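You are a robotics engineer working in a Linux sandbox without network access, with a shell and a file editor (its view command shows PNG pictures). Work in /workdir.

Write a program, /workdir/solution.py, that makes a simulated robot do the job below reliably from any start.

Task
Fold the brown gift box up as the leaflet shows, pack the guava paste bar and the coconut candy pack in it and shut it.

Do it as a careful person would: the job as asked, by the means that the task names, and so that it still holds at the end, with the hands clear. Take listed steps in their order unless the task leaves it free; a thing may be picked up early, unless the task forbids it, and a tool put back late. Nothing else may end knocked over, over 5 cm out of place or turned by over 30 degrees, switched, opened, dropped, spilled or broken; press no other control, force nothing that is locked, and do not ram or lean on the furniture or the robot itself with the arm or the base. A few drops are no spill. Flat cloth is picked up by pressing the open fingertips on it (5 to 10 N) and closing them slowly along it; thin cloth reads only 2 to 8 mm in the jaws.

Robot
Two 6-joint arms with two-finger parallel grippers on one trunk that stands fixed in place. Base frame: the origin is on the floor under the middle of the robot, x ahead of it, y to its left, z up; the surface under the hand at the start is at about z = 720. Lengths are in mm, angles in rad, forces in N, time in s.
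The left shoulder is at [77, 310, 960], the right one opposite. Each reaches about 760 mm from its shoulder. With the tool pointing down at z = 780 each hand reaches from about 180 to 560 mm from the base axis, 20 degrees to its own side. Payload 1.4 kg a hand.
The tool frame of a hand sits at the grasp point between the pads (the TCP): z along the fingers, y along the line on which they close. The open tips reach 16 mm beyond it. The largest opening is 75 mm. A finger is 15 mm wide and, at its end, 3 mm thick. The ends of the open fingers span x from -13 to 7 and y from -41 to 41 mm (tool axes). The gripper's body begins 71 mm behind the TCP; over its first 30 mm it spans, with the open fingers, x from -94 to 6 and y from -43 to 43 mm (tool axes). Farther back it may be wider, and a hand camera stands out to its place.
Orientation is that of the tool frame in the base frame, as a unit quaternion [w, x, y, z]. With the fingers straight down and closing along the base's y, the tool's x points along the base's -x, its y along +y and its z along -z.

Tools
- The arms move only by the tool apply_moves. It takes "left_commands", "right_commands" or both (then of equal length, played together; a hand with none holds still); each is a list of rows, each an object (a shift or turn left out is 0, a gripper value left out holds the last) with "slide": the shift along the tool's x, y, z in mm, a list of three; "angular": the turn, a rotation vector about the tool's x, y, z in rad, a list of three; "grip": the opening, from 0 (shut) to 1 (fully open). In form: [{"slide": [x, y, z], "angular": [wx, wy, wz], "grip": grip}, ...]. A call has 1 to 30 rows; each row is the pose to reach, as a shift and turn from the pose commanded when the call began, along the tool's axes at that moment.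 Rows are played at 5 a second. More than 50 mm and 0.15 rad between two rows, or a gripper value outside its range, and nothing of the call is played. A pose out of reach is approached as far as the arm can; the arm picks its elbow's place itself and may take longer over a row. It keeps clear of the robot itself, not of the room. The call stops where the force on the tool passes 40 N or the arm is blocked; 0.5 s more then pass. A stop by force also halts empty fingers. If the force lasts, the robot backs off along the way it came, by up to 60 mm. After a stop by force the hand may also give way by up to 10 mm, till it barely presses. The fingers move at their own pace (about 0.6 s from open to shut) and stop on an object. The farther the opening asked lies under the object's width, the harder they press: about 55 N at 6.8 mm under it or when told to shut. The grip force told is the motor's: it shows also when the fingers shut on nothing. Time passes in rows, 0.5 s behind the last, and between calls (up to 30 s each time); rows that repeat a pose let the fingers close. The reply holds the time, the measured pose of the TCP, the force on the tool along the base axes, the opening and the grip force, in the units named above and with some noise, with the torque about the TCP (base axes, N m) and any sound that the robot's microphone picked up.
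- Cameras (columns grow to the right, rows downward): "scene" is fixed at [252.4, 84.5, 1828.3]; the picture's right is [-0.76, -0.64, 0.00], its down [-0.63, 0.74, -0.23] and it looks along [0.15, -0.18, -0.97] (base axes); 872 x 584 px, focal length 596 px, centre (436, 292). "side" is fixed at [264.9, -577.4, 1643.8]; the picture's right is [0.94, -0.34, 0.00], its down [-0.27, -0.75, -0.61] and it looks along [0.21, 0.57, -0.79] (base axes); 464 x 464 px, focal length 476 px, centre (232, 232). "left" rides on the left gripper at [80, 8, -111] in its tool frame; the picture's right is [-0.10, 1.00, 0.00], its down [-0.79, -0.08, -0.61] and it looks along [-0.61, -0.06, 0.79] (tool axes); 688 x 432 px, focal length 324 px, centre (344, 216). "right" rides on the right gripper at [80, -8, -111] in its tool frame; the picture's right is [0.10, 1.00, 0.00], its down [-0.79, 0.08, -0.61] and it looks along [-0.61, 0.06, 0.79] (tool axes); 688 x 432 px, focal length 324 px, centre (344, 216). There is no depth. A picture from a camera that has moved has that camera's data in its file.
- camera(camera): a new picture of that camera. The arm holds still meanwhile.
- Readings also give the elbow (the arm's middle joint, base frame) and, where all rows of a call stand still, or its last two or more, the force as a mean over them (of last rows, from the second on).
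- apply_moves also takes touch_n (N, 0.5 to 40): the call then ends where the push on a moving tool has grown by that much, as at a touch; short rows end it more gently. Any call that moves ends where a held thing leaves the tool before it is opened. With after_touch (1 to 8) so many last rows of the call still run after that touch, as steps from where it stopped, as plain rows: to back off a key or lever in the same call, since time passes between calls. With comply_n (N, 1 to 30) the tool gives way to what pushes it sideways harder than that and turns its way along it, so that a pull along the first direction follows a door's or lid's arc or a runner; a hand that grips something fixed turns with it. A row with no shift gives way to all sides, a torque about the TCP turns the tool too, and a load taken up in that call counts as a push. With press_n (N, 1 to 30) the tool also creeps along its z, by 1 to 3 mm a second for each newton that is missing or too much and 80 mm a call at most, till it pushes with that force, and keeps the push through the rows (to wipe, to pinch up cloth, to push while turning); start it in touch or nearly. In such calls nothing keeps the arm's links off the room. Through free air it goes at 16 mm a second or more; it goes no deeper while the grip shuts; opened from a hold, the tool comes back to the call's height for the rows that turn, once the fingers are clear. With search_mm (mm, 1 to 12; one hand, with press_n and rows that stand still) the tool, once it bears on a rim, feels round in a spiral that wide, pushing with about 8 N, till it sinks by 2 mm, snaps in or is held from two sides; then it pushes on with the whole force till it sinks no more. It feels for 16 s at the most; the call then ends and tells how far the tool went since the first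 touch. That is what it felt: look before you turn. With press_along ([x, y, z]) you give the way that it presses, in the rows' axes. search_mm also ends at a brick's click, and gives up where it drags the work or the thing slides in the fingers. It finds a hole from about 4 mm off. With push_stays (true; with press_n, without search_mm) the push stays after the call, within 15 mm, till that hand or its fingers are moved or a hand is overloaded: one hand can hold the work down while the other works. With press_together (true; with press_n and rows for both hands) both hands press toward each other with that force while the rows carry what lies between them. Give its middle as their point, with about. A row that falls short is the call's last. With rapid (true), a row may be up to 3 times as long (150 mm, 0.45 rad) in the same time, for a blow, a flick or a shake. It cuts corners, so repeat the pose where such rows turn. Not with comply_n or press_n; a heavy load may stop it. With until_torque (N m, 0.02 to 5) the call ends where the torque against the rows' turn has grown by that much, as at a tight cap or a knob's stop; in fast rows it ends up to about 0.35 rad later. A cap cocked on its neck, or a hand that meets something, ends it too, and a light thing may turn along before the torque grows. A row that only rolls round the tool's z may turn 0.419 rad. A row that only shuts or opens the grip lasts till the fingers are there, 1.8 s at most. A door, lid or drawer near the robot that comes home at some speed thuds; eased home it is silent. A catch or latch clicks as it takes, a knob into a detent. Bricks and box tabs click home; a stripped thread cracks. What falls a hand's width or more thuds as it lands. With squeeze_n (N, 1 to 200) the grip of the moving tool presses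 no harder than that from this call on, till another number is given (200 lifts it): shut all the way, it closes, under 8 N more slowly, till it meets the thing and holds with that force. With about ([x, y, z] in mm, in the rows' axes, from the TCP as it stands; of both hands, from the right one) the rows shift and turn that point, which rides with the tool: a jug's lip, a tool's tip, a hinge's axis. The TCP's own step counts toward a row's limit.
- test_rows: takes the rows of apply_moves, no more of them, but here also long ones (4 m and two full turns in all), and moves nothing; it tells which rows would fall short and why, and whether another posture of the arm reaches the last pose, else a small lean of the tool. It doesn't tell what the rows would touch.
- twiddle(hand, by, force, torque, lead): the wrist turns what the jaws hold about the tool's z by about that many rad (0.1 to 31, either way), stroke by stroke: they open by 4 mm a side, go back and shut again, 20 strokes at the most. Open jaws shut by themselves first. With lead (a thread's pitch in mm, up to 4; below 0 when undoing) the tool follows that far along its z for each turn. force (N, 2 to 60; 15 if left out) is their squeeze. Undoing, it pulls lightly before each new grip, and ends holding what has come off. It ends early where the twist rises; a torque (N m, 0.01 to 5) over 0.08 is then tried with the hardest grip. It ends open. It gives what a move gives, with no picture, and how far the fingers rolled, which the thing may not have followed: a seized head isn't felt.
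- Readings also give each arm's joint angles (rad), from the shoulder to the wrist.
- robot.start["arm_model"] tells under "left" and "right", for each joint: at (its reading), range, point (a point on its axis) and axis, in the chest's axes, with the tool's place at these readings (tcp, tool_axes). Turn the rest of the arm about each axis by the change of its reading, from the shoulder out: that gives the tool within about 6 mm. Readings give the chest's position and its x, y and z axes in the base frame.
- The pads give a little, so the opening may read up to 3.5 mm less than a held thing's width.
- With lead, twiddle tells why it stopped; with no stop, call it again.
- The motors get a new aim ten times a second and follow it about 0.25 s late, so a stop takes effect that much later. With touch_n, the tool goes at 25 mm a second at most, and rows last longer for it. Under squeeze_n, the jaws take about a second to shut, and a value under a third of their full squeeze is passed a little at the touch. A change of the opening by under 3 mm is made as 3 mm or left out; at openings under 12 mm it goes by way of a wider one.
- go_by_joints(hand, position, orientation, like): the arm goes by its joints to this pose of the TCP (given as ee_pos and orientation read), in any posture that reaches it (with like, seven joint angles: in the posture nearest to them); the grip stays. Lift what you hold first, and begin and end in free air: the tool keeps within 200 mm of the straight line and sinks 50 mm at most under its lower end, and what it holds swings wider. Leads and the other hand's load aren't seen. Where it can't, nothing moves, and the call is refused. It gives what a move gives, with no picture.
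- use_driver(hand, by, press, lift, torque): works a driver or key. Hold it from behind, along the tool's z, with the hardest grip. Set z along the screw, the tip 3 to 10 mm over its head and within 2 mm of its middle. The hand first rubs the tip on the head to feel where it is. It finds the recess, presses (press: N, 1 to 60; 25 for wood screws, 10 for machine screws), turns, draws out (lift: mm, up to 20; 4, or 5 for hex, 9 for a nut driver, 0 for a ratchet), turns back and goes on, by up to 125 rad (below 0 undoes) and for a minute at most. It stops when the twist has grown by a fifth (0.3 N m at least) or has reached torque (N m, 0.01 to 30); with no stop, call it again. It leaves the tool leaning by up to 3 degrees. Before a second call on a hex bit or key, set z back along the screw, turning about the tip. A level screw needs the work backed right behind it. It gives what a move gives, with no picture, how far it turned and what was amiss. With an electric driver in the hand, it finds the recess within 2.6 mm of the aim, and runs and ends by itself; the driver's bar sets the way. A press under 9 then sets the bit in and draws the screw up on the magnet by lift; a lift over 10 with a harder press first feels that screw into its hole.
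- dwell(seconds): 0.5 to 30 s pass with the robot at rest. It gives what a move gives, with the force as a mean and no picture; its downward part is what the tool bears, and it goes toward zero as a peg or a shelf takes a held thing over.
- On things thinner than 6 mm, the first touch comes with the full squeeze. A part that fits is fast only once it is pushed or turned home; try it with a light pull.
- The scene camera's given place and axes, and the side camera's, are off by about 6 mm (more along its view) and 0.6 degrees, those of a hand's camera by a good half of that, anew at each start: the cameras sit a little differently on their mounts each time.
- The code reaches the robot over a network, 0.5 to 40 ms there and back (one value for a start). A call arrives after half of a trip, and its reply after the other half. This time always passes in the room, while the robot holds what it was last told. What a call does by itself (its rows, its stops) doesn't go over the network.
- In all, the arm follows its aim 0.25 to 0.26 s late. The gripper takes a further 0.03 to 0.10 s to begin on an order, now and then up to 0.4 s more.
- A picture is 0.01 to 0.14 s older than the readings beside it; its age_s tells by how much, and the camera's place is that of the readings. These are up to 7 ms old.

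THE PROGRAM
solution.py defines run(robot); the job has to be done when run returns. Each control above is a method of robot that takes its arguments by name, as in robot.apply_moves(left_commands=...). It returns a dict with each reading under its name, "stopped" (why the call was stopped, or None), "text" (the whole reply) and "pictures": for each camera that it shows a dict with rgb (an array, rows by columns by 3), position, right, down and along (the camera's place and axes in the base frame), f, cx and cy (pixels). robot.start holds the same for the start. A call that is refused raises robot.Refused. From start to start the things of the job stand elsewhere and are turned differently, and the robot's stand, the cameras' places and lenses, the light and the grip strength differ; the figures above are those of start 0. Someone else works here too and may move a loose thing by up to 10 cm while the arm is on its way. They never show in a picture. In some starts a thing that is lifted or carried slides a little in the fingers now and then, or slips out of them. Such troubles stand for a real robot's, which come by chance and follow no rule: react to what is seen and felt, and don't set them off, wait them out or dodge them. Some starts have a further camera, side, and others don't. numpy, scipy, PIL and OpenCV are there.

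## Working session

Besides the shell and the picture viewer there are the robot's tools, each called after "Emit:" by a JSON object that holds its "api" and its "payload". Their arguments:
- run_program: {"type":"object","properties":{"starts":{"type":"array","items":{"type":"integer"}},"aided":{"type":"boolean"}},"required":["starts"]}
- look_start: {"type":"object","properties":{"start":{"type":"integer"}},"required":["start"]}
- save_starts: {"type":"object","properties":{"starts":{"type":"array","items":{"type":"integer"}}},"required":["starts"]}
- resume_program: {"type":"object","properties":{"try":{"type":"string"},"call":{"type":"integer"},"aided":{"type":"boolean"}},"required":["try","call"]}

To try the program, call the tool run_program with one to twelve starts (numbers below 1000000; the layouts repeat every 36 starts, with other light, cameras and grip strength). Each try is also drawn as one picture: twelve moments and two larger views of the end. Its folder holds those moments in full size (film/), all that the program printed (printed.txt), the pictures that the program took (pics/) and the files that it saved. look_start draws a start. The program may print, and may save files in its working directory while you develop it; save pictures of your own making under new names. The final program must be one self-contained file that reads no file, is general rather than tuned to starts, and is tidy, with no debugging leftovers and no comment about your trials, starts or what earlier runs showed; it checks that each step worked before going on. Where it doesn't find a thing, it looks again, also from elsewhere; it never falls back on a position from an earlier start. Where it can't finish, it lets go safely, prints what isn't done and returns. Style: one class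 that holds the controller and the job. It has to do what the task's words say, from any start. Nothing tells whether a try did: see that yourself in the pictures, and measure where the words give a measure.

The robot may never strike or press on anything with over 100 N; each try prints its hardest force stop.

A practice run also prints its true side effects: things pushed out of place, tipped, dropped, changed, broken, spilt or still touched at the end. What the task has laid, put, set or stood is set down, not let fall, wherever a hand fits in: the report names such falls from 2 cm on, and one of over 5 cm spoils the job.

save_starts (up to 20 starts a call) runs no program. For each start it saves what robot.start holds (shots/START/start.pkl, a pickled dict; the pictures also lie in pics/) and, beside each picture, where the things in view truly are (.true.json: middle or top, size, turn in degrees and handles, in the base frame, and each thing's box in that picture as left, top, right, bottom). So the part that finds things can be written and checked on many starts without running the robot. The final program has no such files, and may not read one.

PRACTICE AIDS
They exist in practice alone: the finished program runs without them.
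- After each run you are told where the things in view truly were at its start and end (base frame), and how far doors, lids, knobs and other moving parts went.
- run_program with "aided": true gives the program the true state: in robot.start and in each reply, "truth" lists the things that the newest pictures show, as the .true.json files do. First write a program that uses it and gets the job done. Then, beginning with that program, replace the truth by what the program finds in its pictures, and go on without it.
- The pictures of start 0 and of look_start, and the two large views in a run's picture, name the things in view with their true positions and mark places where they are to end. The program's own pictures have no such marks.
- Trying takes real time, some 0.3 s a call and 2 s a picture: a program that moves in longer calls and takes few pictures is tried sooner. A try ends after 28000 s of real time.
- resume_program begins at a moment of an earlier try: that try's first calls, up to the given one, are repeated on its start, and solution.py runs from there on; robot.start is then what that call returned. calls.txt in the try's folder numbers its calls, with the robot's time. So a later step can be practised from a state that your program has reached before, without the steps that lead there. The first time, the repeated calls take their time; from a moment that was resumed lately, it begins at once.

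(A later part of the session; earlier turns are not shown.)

View /workdir/v/ov.png

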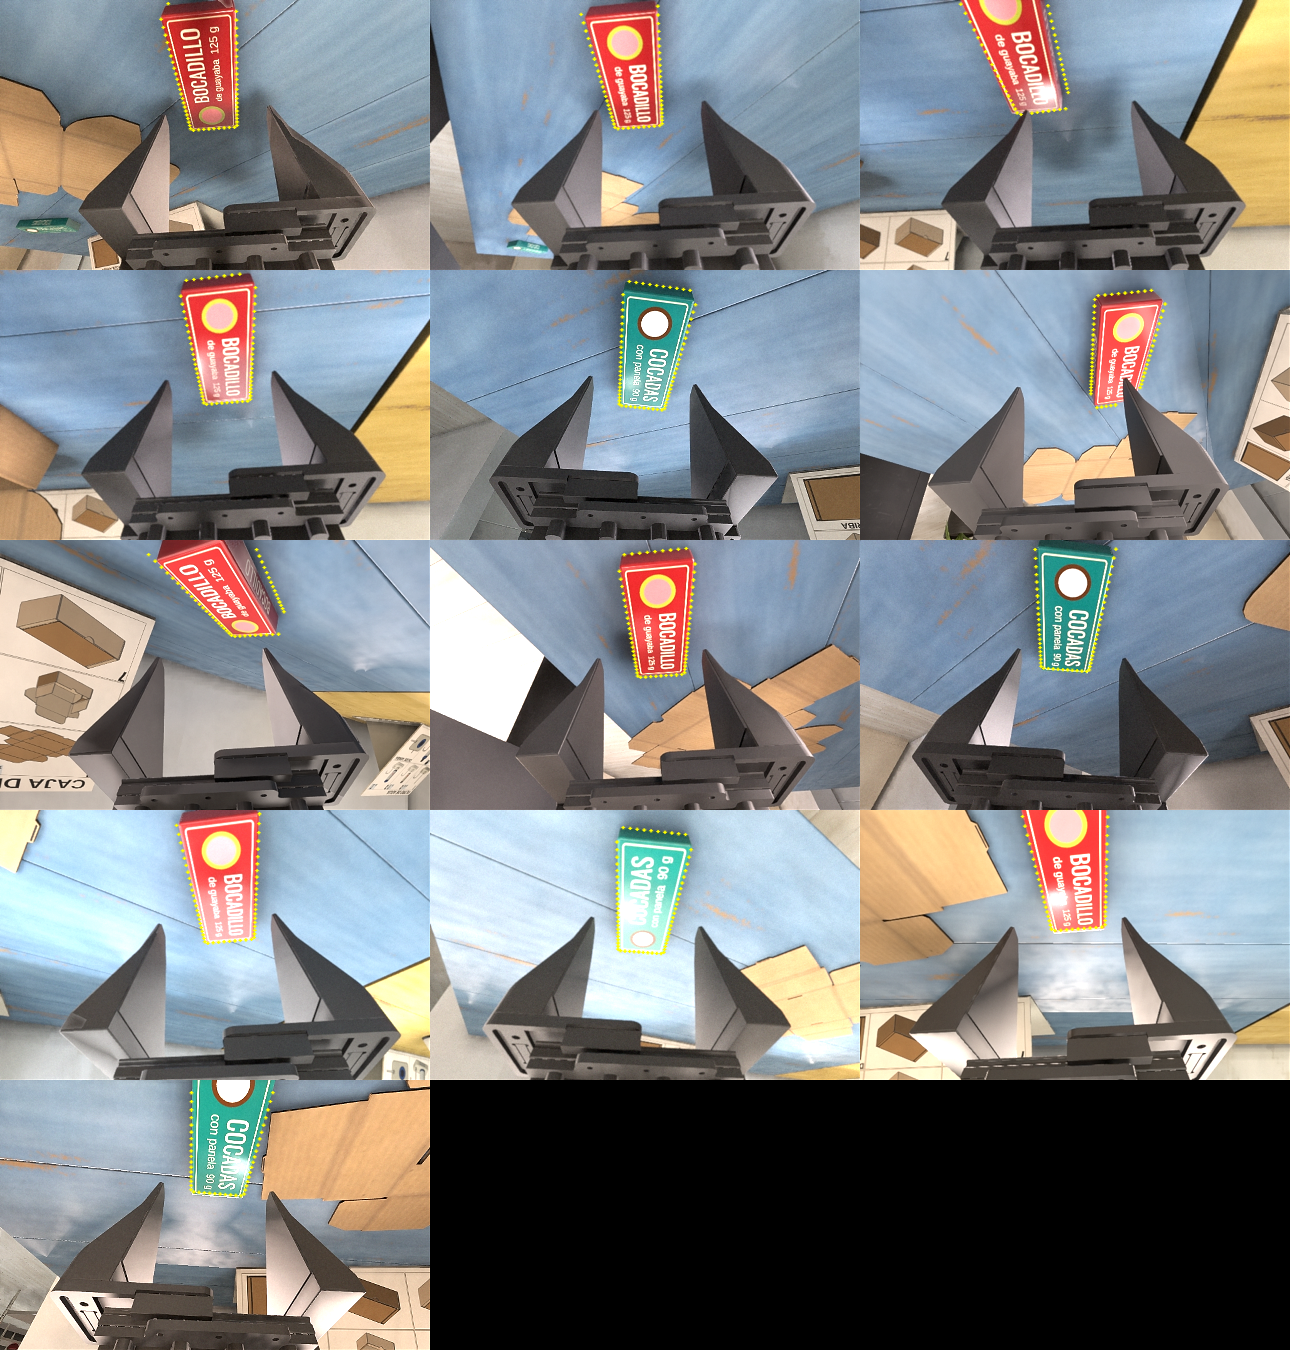

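```bash
cd /workdir; ls; wc -l src/*.py; cat src/a_head.py src/b_arm.py
```

```text
__pycache__
box.py
build.py
cal.py
cal2.py
cal3.py
cal4.py
ck
dev.py
dry.py
dryrun.py
ed.py
fake.py
geo.py
go.sh
job.py
kin.py
lg.sh
lib.py
old
ops.py
ov.py
pics
pk.py
reach.py
runs
sh.sh
sh2.sh
shots
show.py
sm.py
solution.py
src
start0
summ.py
t.py
t1.py
t2.py
t3.py
t4.py
t4b.py
t5.py
t6.py
t7.py
tips.py
util.py
v
  251 src/a_head.py
  268 src/b_arm.py
  284 src/c_vision.py
  215 src/d_sight.py
  276 src/e_blank.py
  247 src/f_sides.py
  157 src/g_packs.py
   85 src/h_job.py
 1783 total
"""Folds the roll-end gift box, packs the two sweets in it and shuts it.

Box frame: origin under the middle of the floor, x along the box toward its right side wall,
y toward the lid, z up. Lengths are in mm, forces in N, and angles in degrees unless they
are joint angles.
"""
import itertools
import re

import cv2
import numpy as np
from scipy.optimize import least_squares, minimize

TABLE = 720.0
HANDS = ('left', 'right')
SIGN = {'left': -1, 'right': 1}
OTHER = {'left': 'right', 'right': 'left'}
TIP = np.array([0.0, 0.0, 15.0])
OPEN = 75.0
# The trunk's radius, and the front face and top of the plate that carries the arms.
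TRUNK, PLATE_FRONT, PLATE_TOP = 175.0, 160.0, 895.0

JOINTS = [0, 1, 3, 4, 5, 6]
LOWER = np.array([-2.5, -1.45, 0.42, -1.5, 0.1, -2.0])
UPPER = np.array([2.9, 2.0, 2.95, 1.5, 3.04, 2.0])
STIFFNESS = np.array([80, 80, 80, 10, 10, 10]) * 1000.0
LINK_WEIGHT = np.array([0, 1.47, 0.98, 0.47, 0.4, 0.7]) * 9.81
SAG = np.radians([0, 0.05, 0.19, 0.6, 0.5, 0]) / 1000
POSTURES = ([0, 0.8, 1.2, 0.9, 1.57, 0], [0, 0.6, 2.0, -0.3, 1.57, 0])

# Balls (x, y, z, radius) that enclose the gripper's body and camera, and one finger.
HAND_BALLS = np.array(
    [(x, y, -70, 14) for x in (-82, -56, -31, -6) for y in (-30, 0, 30)]
    + [(-44, 0, z, 33) for z in (-105, -135, -166)]
    + [(-90, 0, -166, 40), (10, 0, -120, 12), (35, 0, -120, 12), (58, 0, -120, 12),
       (83, 0, -119, 24)], float)
FINGER_BALLS = np.array(
    [(0, 1, 11, 4), (-2, 2, 3, 6), (-12, 2, -4, 7), (-2, 3, -8, 7), (-24, 3, -16, 8),
     (-6, 4, -22, 9), (-38, 4, -28, 9), (-20, 5, -32, 10), (-6, 8, -44, 11), (-32, 8, -46, 12),
     (-58, 8, -46, 12)], float)

FINGER_OUTLINE = np.array([(5.85, 6.3, -7), (5.85, 2.6, 15), (5.85, 0, 15), (-5.3, 0, 15), (-16.3, 0, 3)])

# How far the six joints, the arm's base and the hand's camera may be off; a point ahead of a camera.
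ERROR_SPREAD = np.r_[np.radians([2.5] * 6), 5, 5, 5, np.radians([1] * 3), 0.4, 0.4, 0.4, np.radians([0.4] * 3)]
FOCUS = np.array([0.0, 0.0, 130.0])
# The right hand's azimuth, tilt, roll and height for the calibration's pictures.
ROUGH_LEANS = [(0, 0, 0, 130), (0, 22, 0, 90), (90, 35, 90, 110), (70, 10, 30, 100), (180, 10, -180, 70)]
FINE_LEANS = [(90, 55, 90, 45), (60, 50, 90, 70), (90, 25, 90, 50), (-90, 30, -90, 50), (0, 0, 0, 40),
              (90, 5, 0, 60), (90, 25, 0, 50), (90, 20, 40, 140)]

PACKS = {'guava paste bar': (110.0, 48.0, 20.0), 'coconut candy pack': (118.0, 50.0, 18.0)}
# A grip on a pack: skew, side tilt, tilt along the pack, and distance behind its middle.
PACK_GRIPS = sorted(itertools.product((0, 14, -14, 26, -26), (0, 8, -8, 15, -15), (12, 25, 40), (0, 20)),
                    key=lambda grip: np.abs(grip) @ (2, 3, 1, 0.9))
SIDE_LANE = (0, 62, 355)
PLOUGH_LANE = (55, 68, 420)
SIDE_CREASES = {'outer': 90, 'strip': 88, 'inner': 92, 'front ear': 90, 'back ear': 90}
CREASE_RANGES = dict(front=(0, 96), back=(0, 100), lid=(-48, 96), tuck=(0, 104), outer=(0, 96), strip=(0, 96),
                     inner=(0, 112), ear=(-52, 112), wing=(-8, 124))
STROKE_SPOTS = [(0, 242), (0, 165), (0, 82), (0, 0), (0, -85)] + [
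    (s * x, y) for s in (1, -1) for x, y in ((108, -82), (108, 82), (120, 0), (102, 166), (188, 0))]


class Setback(Exception):
    """A step did not go as planned and may be tried again."""


def box_panels():
    """name -> (parent, a point of its crease, direction away from it, outline), all laid flat."""
    panels = {
        'floor': (None, (0, 0), (0, 1), [(-88, -51.5), (88, -51.5), (88, 51.5), (-88, 51.5)]),
        'front': ('floor', (0, -51.5), (0, -1), [(-85, -51.5), (-85, -114), (85, -114), (85, -51.5)]),
        'back': ('floor', (0, 51.5), (0, 1), [(85, 51.5), (85, 114.5), (-85, 114.5), (-85, 51.5)]),
        'lid': ('back', (0, 114.5), (0, 1),
                [(76.5, 114.5), (76.5, 213.5), (-76.5, 213.5), (-76.5, 114.5)]),
        'tuck': ('lid', (0, 213.5), (0, 1),
                 [(72.5, 213.5), (72.5, 252), (69, 263), (62, 269.5), (54, 271.5), (-54, 271.5),
                  (-62, 269.5), (-69, 263), (-72.5, 252), (-72.5, 213.5)])}
    sides = {
        'outer': ('floor', 88, [(88, -52.7), (151, -52.7), (151, 52.7), (88, 52.7)]),
        'strip': ('outer', 151, [(151, -48.5), (158, -48.5), (158, 48.5), (151, 48.5)]),
        'inner': ('strip', 158, [(158, -48.3), (217.5, -45.3), (217.5, 45.3), (158, 48.3)]),
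        'front ear': ('front', 85, [(85, -111.7), (106, -110.7), (131.5, -96), (131.5, -58),
                                    (128, -54.5), (85, -54.5)]),
        'back ear': ('back', 85, [(85, 54.5), (128, 54.5), (131.5, 58), (131.5, 96), (106, 110.7),
                                  (85, 111.7)]),
        'wing': ('lid', 76.5, [(76.5, 116.7), (90, 120.5), (104, 129.7), (117.7, 143.3),
                               (130, 159.5), (130, 188), (76.5, 206.7)])}
    for name, (parent, crease, outline) in sides.items():
        for side, s in SIGN.items():
            panels[f'{side} {name}'] = (f'{side} {parent}' if parent in sides else parent,
                                        (s * crease, 0), (s, 0), [(s * x, y) for x, y in outline][::s])
    return panels


def make_shape(panels, thickness):
    """Adds to the panels what the fitting needs: points along their edges and their half-planes."""
    names = list(panels)
    owner, points, normals = [], [], []
    planes = np.zeros((len(names), 10, 3))
    moves = np.eye(len(names), dtype=bool)
    for k, (parent, _, _, outline) in enumerate(panels.values()):
        if parent:
            moves[k] |= moves[names.index(parent)]
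        corners = np.array(outline, float)
        for j, (a, b) in enumerate(zip(corners, np.roll(corners, -1, 0))):
            normal = unit([b[1] - a[1], a[0] - b[0]])
            planes[k, j] = *normal, -normal @ a
            count = max(1, int(norm(b - a) / 5))
            for i in range(count):
                owner.append(k)
                points.append((*(a + (i + 0.5) / count * (b - a)), 0))
                normals.append((*normal, 0))
    return dict(panels=panels, names=names, half=thickness / 2, planes=planes, moves=moves,
                owner=np.array(owner), points=np.array(points), normals=np.array(normals))


def norm(v):
    return np.linalg.norm(v, axis=-1)


def unit(v):
    v = np.asarray(v, float)
    return v / (norm(v)[..., None] + 1e-12)


def cross(a, b):
    a, b = np.asarray(a, float), np.asarray(b, float)
    return a[..., [1, 2, 0]] * b[..., [2, 0, 1]] - a[..., [2, 0, 1]] * b[..., [1, 2, 0]]


def wrap(angle):
    return (angle + 180) % 360 - 180


def cos_sin(angle):
    return np.array([np.cos(np.radians(angle)), np.sin(np.radians(angle))])


def turn(vector):
    return cv2.Rodrigues(np.asarray(vector, float))[0]


def turn_of(rotation):
    return cv2.Rodrigues(np.ascontiguousarray(rotation))[0].ravel()


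def rx(angle):
    return turn((np.radians(angle), 0, 0))


def ry(angle):
    return turn((0, np.radians(angle), 0))


def rz(angle):
    return turn((0, 0, np.radians(angle)))


def frame(rotation, point, anchor=(0, 0, 0)):
    """The pose with this rotation that has its own point `anchor` at `point`."""
    pose = np.eye(4)
    pose[:3, :3] = rotation
    pose[:3, 3] = np.asarray(point, float) - rotation @ np.asarray(anchor, float)
    return pose


def twist(step, about):
    """A shift step[:3] with a turn step[3:] (rad) about a point."""
    return frame(turn(step[3:]), about + step[:3], about)


def on_table(x, y, yaw):
    return frame(rz(yaw), (x, y, TABLE))


def place_of(pose):
    return np.array([pose[0, 3], pose[1, 3], np.degrees(np.arctan2(pose[1, 0], pose[0, 0]))])


def at(pose, points):
    return np.asarray(points, float) @ pose[:3, :3].T + pose[:3, 3]


def inv(pose):
    return frame(pose[:3, :3].T, (0, 0, 0), pose[:3, 3])


def axes(z, y):
    z = unit(z)
    y = unit(y - z * (z @ y))
    return np.c_[cross(y, z), y, z]


def lean(azimuth, tilt, roll=0):
    """Fingers tilted from straight down toward an azimuth; unrolled, the camera is underneath."""
    return rz(azimuth) @ ry(180 - tilt) @ rz(roll)


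def finger(side, width):
    """The tip of the finger on the given side of the tool's y."""
    return TIP + (0, side * width / 2, 0)


def backed(pose, distance):
    return pose @ frame(np.eye(3), (0, 0, -distance))


def raised(pose, height):
    return frame(np.eye(3), (0, 0, height)) @ pose


def blend(a, b, t):
    rotation = turn(t * turn_of(b[:3, :3] @ a[:3, :3].T)) @ a[:3, :3]
    return frame(rotation, a[:3, 3] + t * (b[:3, 3] - a[:3, 3]))


def rows_between(a, b, step, angle=0.1):
    spin = norm(turn_of(b[:3, :3] @ a[:3, :3].T))
    return int(np.ceil(max(norm(b[:3, 3] - a[:3, 3]) / step, spin / angle, 1e-6)))


def ball_gap(a, b):
    return (norm(a[:, None, :3] - b[:, :3]) - a[:, 3:] - b[:, 3]).min()


def project(view, points):
    local = at(inv(view['pose']), points)
    return view['centre'] + view['f'] * local[..., :2] / np.maximum(local[..., 2:], 5)


def sample(image, pixels):
    pixels = np.asarray(pixels, np.float32)
    return cv2.remap(image, pixels[..., 0], pixels[..., 1], cv2.INTER_LINEAR)


BOX = make_shape(box_panels(), 3.0)
SHAPES = {'box': BOX}
for _name, (_l, _w, _h) in PACKS.items():
    _outline = np.array([(-1, -1), (1, -1), (1, 1), (-1, 1)]) * (_l / 2, _w / 2)
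    SHAPES[_name] = make_shape({'floor': (None, (0, 0), (0, 1), _outline)}, _h)

# The map of the table: cell size, and x and y of each cell.
CELL = 4.0
MAP = np.stack(np.meshgrid(np.arange(40, 1000, CELL), np.arange(-760, 760, CELL), indexing='ij'), -1)


class GiftBoxJob:
    """The controller of both arms, the vision and the job."""

    def __init__(self, robot):
        self.robot = robot
        self.arm, self.mount, self.error, self.q, self.aim_q = {}, {}, {}, {}, {}
        self.reading, self.sent, self.pose, self.aim = {}, {}, {}, {}
        for hand in HANDS:
            model = robot.start['arm_model'][hand]
            chest = np.array(robot.start['chest position'], float).round()
            tool = np.array(model['tool_axes'], float)
            self.arm[hand] = dict(
                at=np.array(model['at'])[JOINTS], points=np.array(model['point'])[JOINTS] + chest,
                axes=unit(np.array(model['axis'])[JOINTS]),
                tool=frame(axes(tool[2], tool[1]), chest + model['tcp']))
            s = -SIGN[hand]
            along = unit((-0.607, -0.06 * s, 0.792))
            self.mount[hand] = frame(axes(along, cross(along, (-0.099 * s, 0.995, 0))), (80, 8 * s, -111))
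            self.error[hand] = np.zeros(18)
        self.width = {hand: OPEN for hand in HANDS}
        self.calibrated = {hand: np.zeros(18) for hand in HANDS}
        self.error.update(scene=np.zeros(6))
        self.sightings = []
        self.box = dict(shape=BOX, pose=on_table(400, 0, 0), angles=dict.fromkeys(BOX['names'][1:], 0.0))
        self.things = {'box': self.box}
        self.table = self.scene = self.lead = self.grasp = None
        self.clicks = 0
        self.latched, self.packed, self.parked = [], [], {}
        self.take(robot.start, reset=True)

    # ---- The arms' geometry. error: 6 joint offsets, a twist of the base, a twist of the camera.

    def chain(self, hand, q, nominal=False):
        """The tool's pose, and a point and the axis of each joint."""
        arm = self.arm[hand]
        pose = np.eye(4) if nominal else twist(self.error[hand][6:12], arm['points'][0])
        rotation, shift = pose[:3, :3], pose[:3, 3]
        points, directions = np.empty((6, 3)), np.empty((6, 3))
        for i, (point, axis) in enumerate(zip(arm['points'], arm['axes'])):
            points[i], directions[i] = rotation @ point + shift, rotation @ axis
            rotation = rotation @ turn(axis * (q[i] - arm['at'][i]))
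            shift = points[i] - rotation @ point
        return frame(rotation, shift) @ arm['tool'], points, directions

    def ik(self, hand, pose, q=None, nominal=False):
        """Joint angles for a pose, and their least distance from a limit (below 0: out of reach)."""
        q = np.array(self.aim_q[hand] if q is None else q, float)
        for _ in range(30):
            now, points, directions = self.chain(hand, q, nominal)
            miss = np.r_[pose[:3, 3] - now[:3, 3], 200 * turn_of(pose[:3, :3] @ now[:3, :3].T)]
            if np.abs(miss).max() < 0.05:
                read = q - self.error[hand][:6]
                return q, min((read - LOWER).min(), (UPPER - read).min())
            jacobian = np.c_[cross(directions, now[:3, 3] - points), 200 * directions]
            step = np.linalg.solve(jacobian @ jacobian.T + 25 * np.eye(6), jacobian @ miss)
            q += step * min(1, 0.4 / np.abs(step).max())
        return q, -1.0

    def posture(self, hand, pose):
        best = self.ik(hand, pose, POSTURES[0])
        return best if best[1] > 0 else max(best, self.ik(hand, pose, POSTURES[1]), key=lambda r: r[1])

    def droop(self, hand, q):
        """How far the true joint angles lie from those that are read."""
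        pose, points, directions = self.chain(hand, q, nominal=True)
        centres = np.array([points[0], *(points[1:5] + points[2:6]) / 2, at(pose, (-44, 0, -95))])
        torques = [directions[i] @ cross(LINK_WEIGHT[i:] @ (centres[i:] - points[i]), (0, 0, -1))
                   for i in range(6)]
        return self.error[hand][:6] + SAG * torques

    def true_joints(self, hand, reading):
        guess = np.array(self.last[f'{hand}_joint angles'])[JOINTS]
        q = self.ik(hand, reading, guess, nominal=True)[0]
        return q + self.droop(hand, q)

    def as_read(self, hand, q):
        read = q - self.droop(hand, q - self.error[hand][:6])
        return self.chain(hand, read, nominal=True)[0]

    def balls(self, hand, q, width):
        """Balls round the hand (first) and the arm."""
        pose, points, _ = self.chain(hand, q)
        parts = [HAND_BALLS] + [FINGER_BALLS * (1, s, 1, 1) + (0, s * width / 2, 0, 0) for s in (1, -1)]
        parts = [np.c_[at(pose, part[:, :3]), part[:, 3]] for part in parts]
        for k, count, radius in ((4, 3, 34), (3, 7, 38), (2, 7, 44)):
            parts.append(np.c_[np.linspace(points[k], points[k - 1], count), np.full(count, radius)])
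        return np.vstack(parts)

    def headroom(self, hand, q, width):
        """The hand's least distance from the trunk and the leaflet."""
        balls = self.balls(hand, q, width)[:-14]
        x, y, z, radius = balls.T
        foot, low, high = self.table['leaflet']
        slope = (foot - x) * 0.83 + (z - TABLE) * 0.55
        outside = np.maximum.reduce([slope, low - y, y - high, z - TABLE - 290])
        plate = np.maximum(x - PLATE_FRONT, z - PLATE_TOP)
        return (np.minimum.reduce([np.hypot(x, y) - TRUNK, x - 120, plate, outside]) - radius).min()

    def clearance(self, hand, q, width):
        """The arm's least distance from anything."""
        balls = self.balls(hand, q, width)
        other = self.balls(OTHER[hand], self.aim_q[OTHER[hand]], self.width[OTHER[hand]])
        gaps = [ball_gap(balls, other), (balls[:, 2] - balls[:, 3]).min() - TABLE, self.headroom(hand, q, width)]
        for thing in self.things.values():
            if not thing.get('held'):
                gaps.append((self.distance(thing, balls[:, :3]) - balls[:, 3]).min())
        return min(gaps)

    def reachable(self, hand, poses, width=OPEN):
        """The poses' worst margin, in mm; 200 mm count as one radian to a joint's limit."""
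        worst = np.inf
        for pose in poses:
            q, margin = self.posture(hand, pose)
            if margin < 0:
                return 200 * margin - 100
            worst = min(worst, 200 * margin, self.headroom(hand, q, width))
        return worst

    # ---- Motion. A key is (pose, opening) or (pose, opening, least number of rows).

    def take(self, reply, reset=False):
        self.clicks += 'click' in reply['text']
        if 'left_ee_pos' in reply:
            self.last = reply
            for hand in HANDS:
                w, *vector = reply[f'{hand}_orientation']
                rotation = turn(2 * np.arctan2(norm(vector), w) * unit(vector))
                self.reading[hand] = frame(rotation, reply[f'{hand}_ee_pos'])
            if reset:
                self.sent = dict(self.reading)
            self.update_poses()
        return reply

    def update_poses(self):
        for hand in HANDS:
            self.q[hand] = self.true_joints(hand, self.reading[hand])
            self.aim_q[hand] = self.true_joints(hand, self.sent[hand])
            self.pose[hand] = self.chain(hand, self.q[hand])[0]
            self.aim[hand] = self.chain(hand, self.aim_q[hand])[0]

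    def opening(self, hand):
        return self.last[f'{hand}_width']

    def wait(self, seconds):
        self.take(self.robot.dwell(seconds=seconds))

    def play(self, paths, **options):
        """Plays, for each hand, a list of (pose, opening), one for each row."""
        halts = 0
        while all(paths.values()):
            commands, count = {}, min(30, len(next(iter(paths.values()))))
            for hand, path in paths.items():
                q, origin, rows = self.aim_q[hand], inv(self.sent[hand]), []
                for pose, width in path[:count]:
                    q = self.ik(hand, pose, q)[0]
                    self.sent[hand] = self.as_read(hand, q)
                    step = origin @ self.sent[hand]
                    rows.append(dict(slide=step[:3, 3].tolist(), angular=turn_of(step[:3, :3]).tolist(),
                                     grip=float(np.clip(width / OPEN, 0, 1))))
                commands[f'{hand}_commands'] = rows
                self.width[hand] = path[count - 1][1]
            idle = {hand: [(self.aim[hand], self.width[hand])] for hand in HANDS if hand not in paths
                    and norm(self.aim[hand][:3, 3] - self.pose[hand][:3, 3]) > 8}
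            try:
                reply = self.robot.apply_moves(**commands, **options)
            except self.robot.Refused as refusal:
                for hand in paths:
                    self.sent[hand] = self.as_read(hand, self.aim_q[hand])
                raise Setback(f'a move was refused: {refusal}')
            text, options = reply['text'], {}
            short = re.search(r'out of reach.*?row (\d+)', text)
            freed = re.search(r'stopped in row (\d+).*left the tool', text)
            self.take(reply, reset=bool(reply['stopped'] or short))
            halts += bool(short) + 0.2 * bool(freed)
            if halts > 3 or reply['stopped'] and not (freed or short):
                raise Setback(f'a move was stopped: {reply["stopped"] or "out of reach"}')
            if short or freed:
                count = int(short[1]) if short else max(1, int(freed[1]) - 1)
            paths = {hand: path[count:] or (path[-1:] if freed else []) for hand, path in paths.items()}
            if (short or freed) and all(paths.values()):
                paths = self.rejoin({**idle, **paths})

    def rejoin(self, rests):
        """Leads the hands from where a stop left them back onto the rest of their paths."""
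        lead = max(rows_between(self.aim[hand], rest[0][0], 40, 0.12) for hand, rest in rests.items())
        length = max(map(len, rests.values()))
        return {hand: [(blend(self.aim[hand], rest[0][0], i / lead), rest[0][1]) for i in range(1, lead)]
                + rest + rest[-1:] * (length - len(rest)) for hand, rest in rests.items()}

    def move_hands(self, keys, step=20, **options):
        """Moves the hands in straight lines from key to key, by `step` mm a row at most."""
        paths, poses = {hand: [] for hand in keys}, dict(self.aim)
        for stage in zip(*keys.values()):
            rows = max(max([rows_between(poses[hand], key[0], step), *key[2:]])
                       for hand, key in zip(keys, stage))
            for hand, (pose, width, *_) in zip(keys, stage):
                paths[hand] += [(blend(poses[hand], pose, (i + 1) / rows), width) for i in range(rows)]
                poses[hand] = pose
        self.play(paths, **options)

    def move(self, hand, *keys, step=20, **options):
        self.move_hands({hand: keys}, step, **options)

    def track(self, hand, *keys, gain=0.6, step=8):
        """Goes from key to key, each time making up for a share of the joints' give so far."""
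        for pose, *rest in keys:
            give = gain * (self.aim_q[hand] - self.q[hand])
            self.move(hand, (self.chain(hand, self.ik(hand, pose)[0] + give)[0], *rest), step=step)

    def pushing(self, hand, pose, force, point=TIP):
        """The pose to ask for, so that the hand stands at `pose` and exerts the force there."""
        q = self.ik(hand, pose)[0]
        _, points, directions = self.chain(hand, q)
        return self.chain(hand, q + cross(directions, at(pose, point) - points) @ force / STIFFNESS)[0]

    def bearing(self, hand, pose, weight, point=TIP):
        return self.pushing(hand, pose, np.array([0, 0, -weight]), point)

    def joint_path(self, hand, postures):
        path = [self.aim_q[hand]]
        for goal in postures:
            start, rows = path[-1], 1 + int(np.abs(goal - path[-1]).max() / 0.25)
            while True:
                part = np.linspace(start, goal, rows + 1)
                poses = [self.chain(hand, q)[0] for q in part]
                if all(rows_between(a, b, 42, 0.13) == 1 for a, b in zip(poses, poses[1:])):
                    break
                rows += 1 + rows // 8
            path += list(part[1:])
        return path

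    def route(self, hand, pose, width):
        """A way by the joints through free air, direct or with a detour upward."""
        goal, margin = self.posture(hand, pose)
        if margin < 0:
            raise Setback('a pose is out of reach')
        size = max(width, self.width[hand])
        enough = min(18, *(self.clearance(hand, q, size) - 2 for q in (self.aim_q[hand], goal)))
        here, rest = self.aim[hand], self.rest_pose(hand)
        best = -np.inf, None
        for detour in ([], [raised(pose, 60)], [raised(here, 60)], [raised(here, 70), raised(pose, 70)],
                       [rest], [raised(here, 70), rest, raised(pose, 70)],
                       [raised(here, 130), raised(pose, 130)]):
            postures = [self.posture(hand, via) for via in detour]
            if all(margin > 0.03 for _, margin in postures):
                path = self.joint_path(hand, [q for q, _ in postures] + [goal])
                room = min(self.clearance(hand, q, size) for q in path)
                if room > best[0]:
                    best = room, path
                if room >= enough:
                    break
        return [(self.chain(hand, q)[0], width) for q in best[1][1:] + [goal]]

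    def travel(self, hand, pose, width):
        self.play({hand: self.route(hand, pose, width)})

    def rest_pose(self, hand, wide=False):
        """Beside the work, with the camera on it; `wide`: out of the scene camera's way."""
        s = -SIGN[hand]
        if wide:
            return frame(lean(0, 15), (285, s * 500, 930), TIP)
        return frame(lean(-s * 90, 20, -s * 90), (380, s * 300, 900), TIP)

    def withdraw(self, *hands, wide=False):
        """Takes the hands to their rest poses."""
        routes = {hand: self.route(hand, self.rest_pose(hand, wide), OPEN) for hand in hands
                  if rows_between(self.aim[hand], self.rest_pose(hand, wide), 15) > 1}
        if routes:
            length = max(map(len, routes.values()))
            self.play({hand: way + way[-1:] * (length - len(way)) for hand, way in routes.items()})
```

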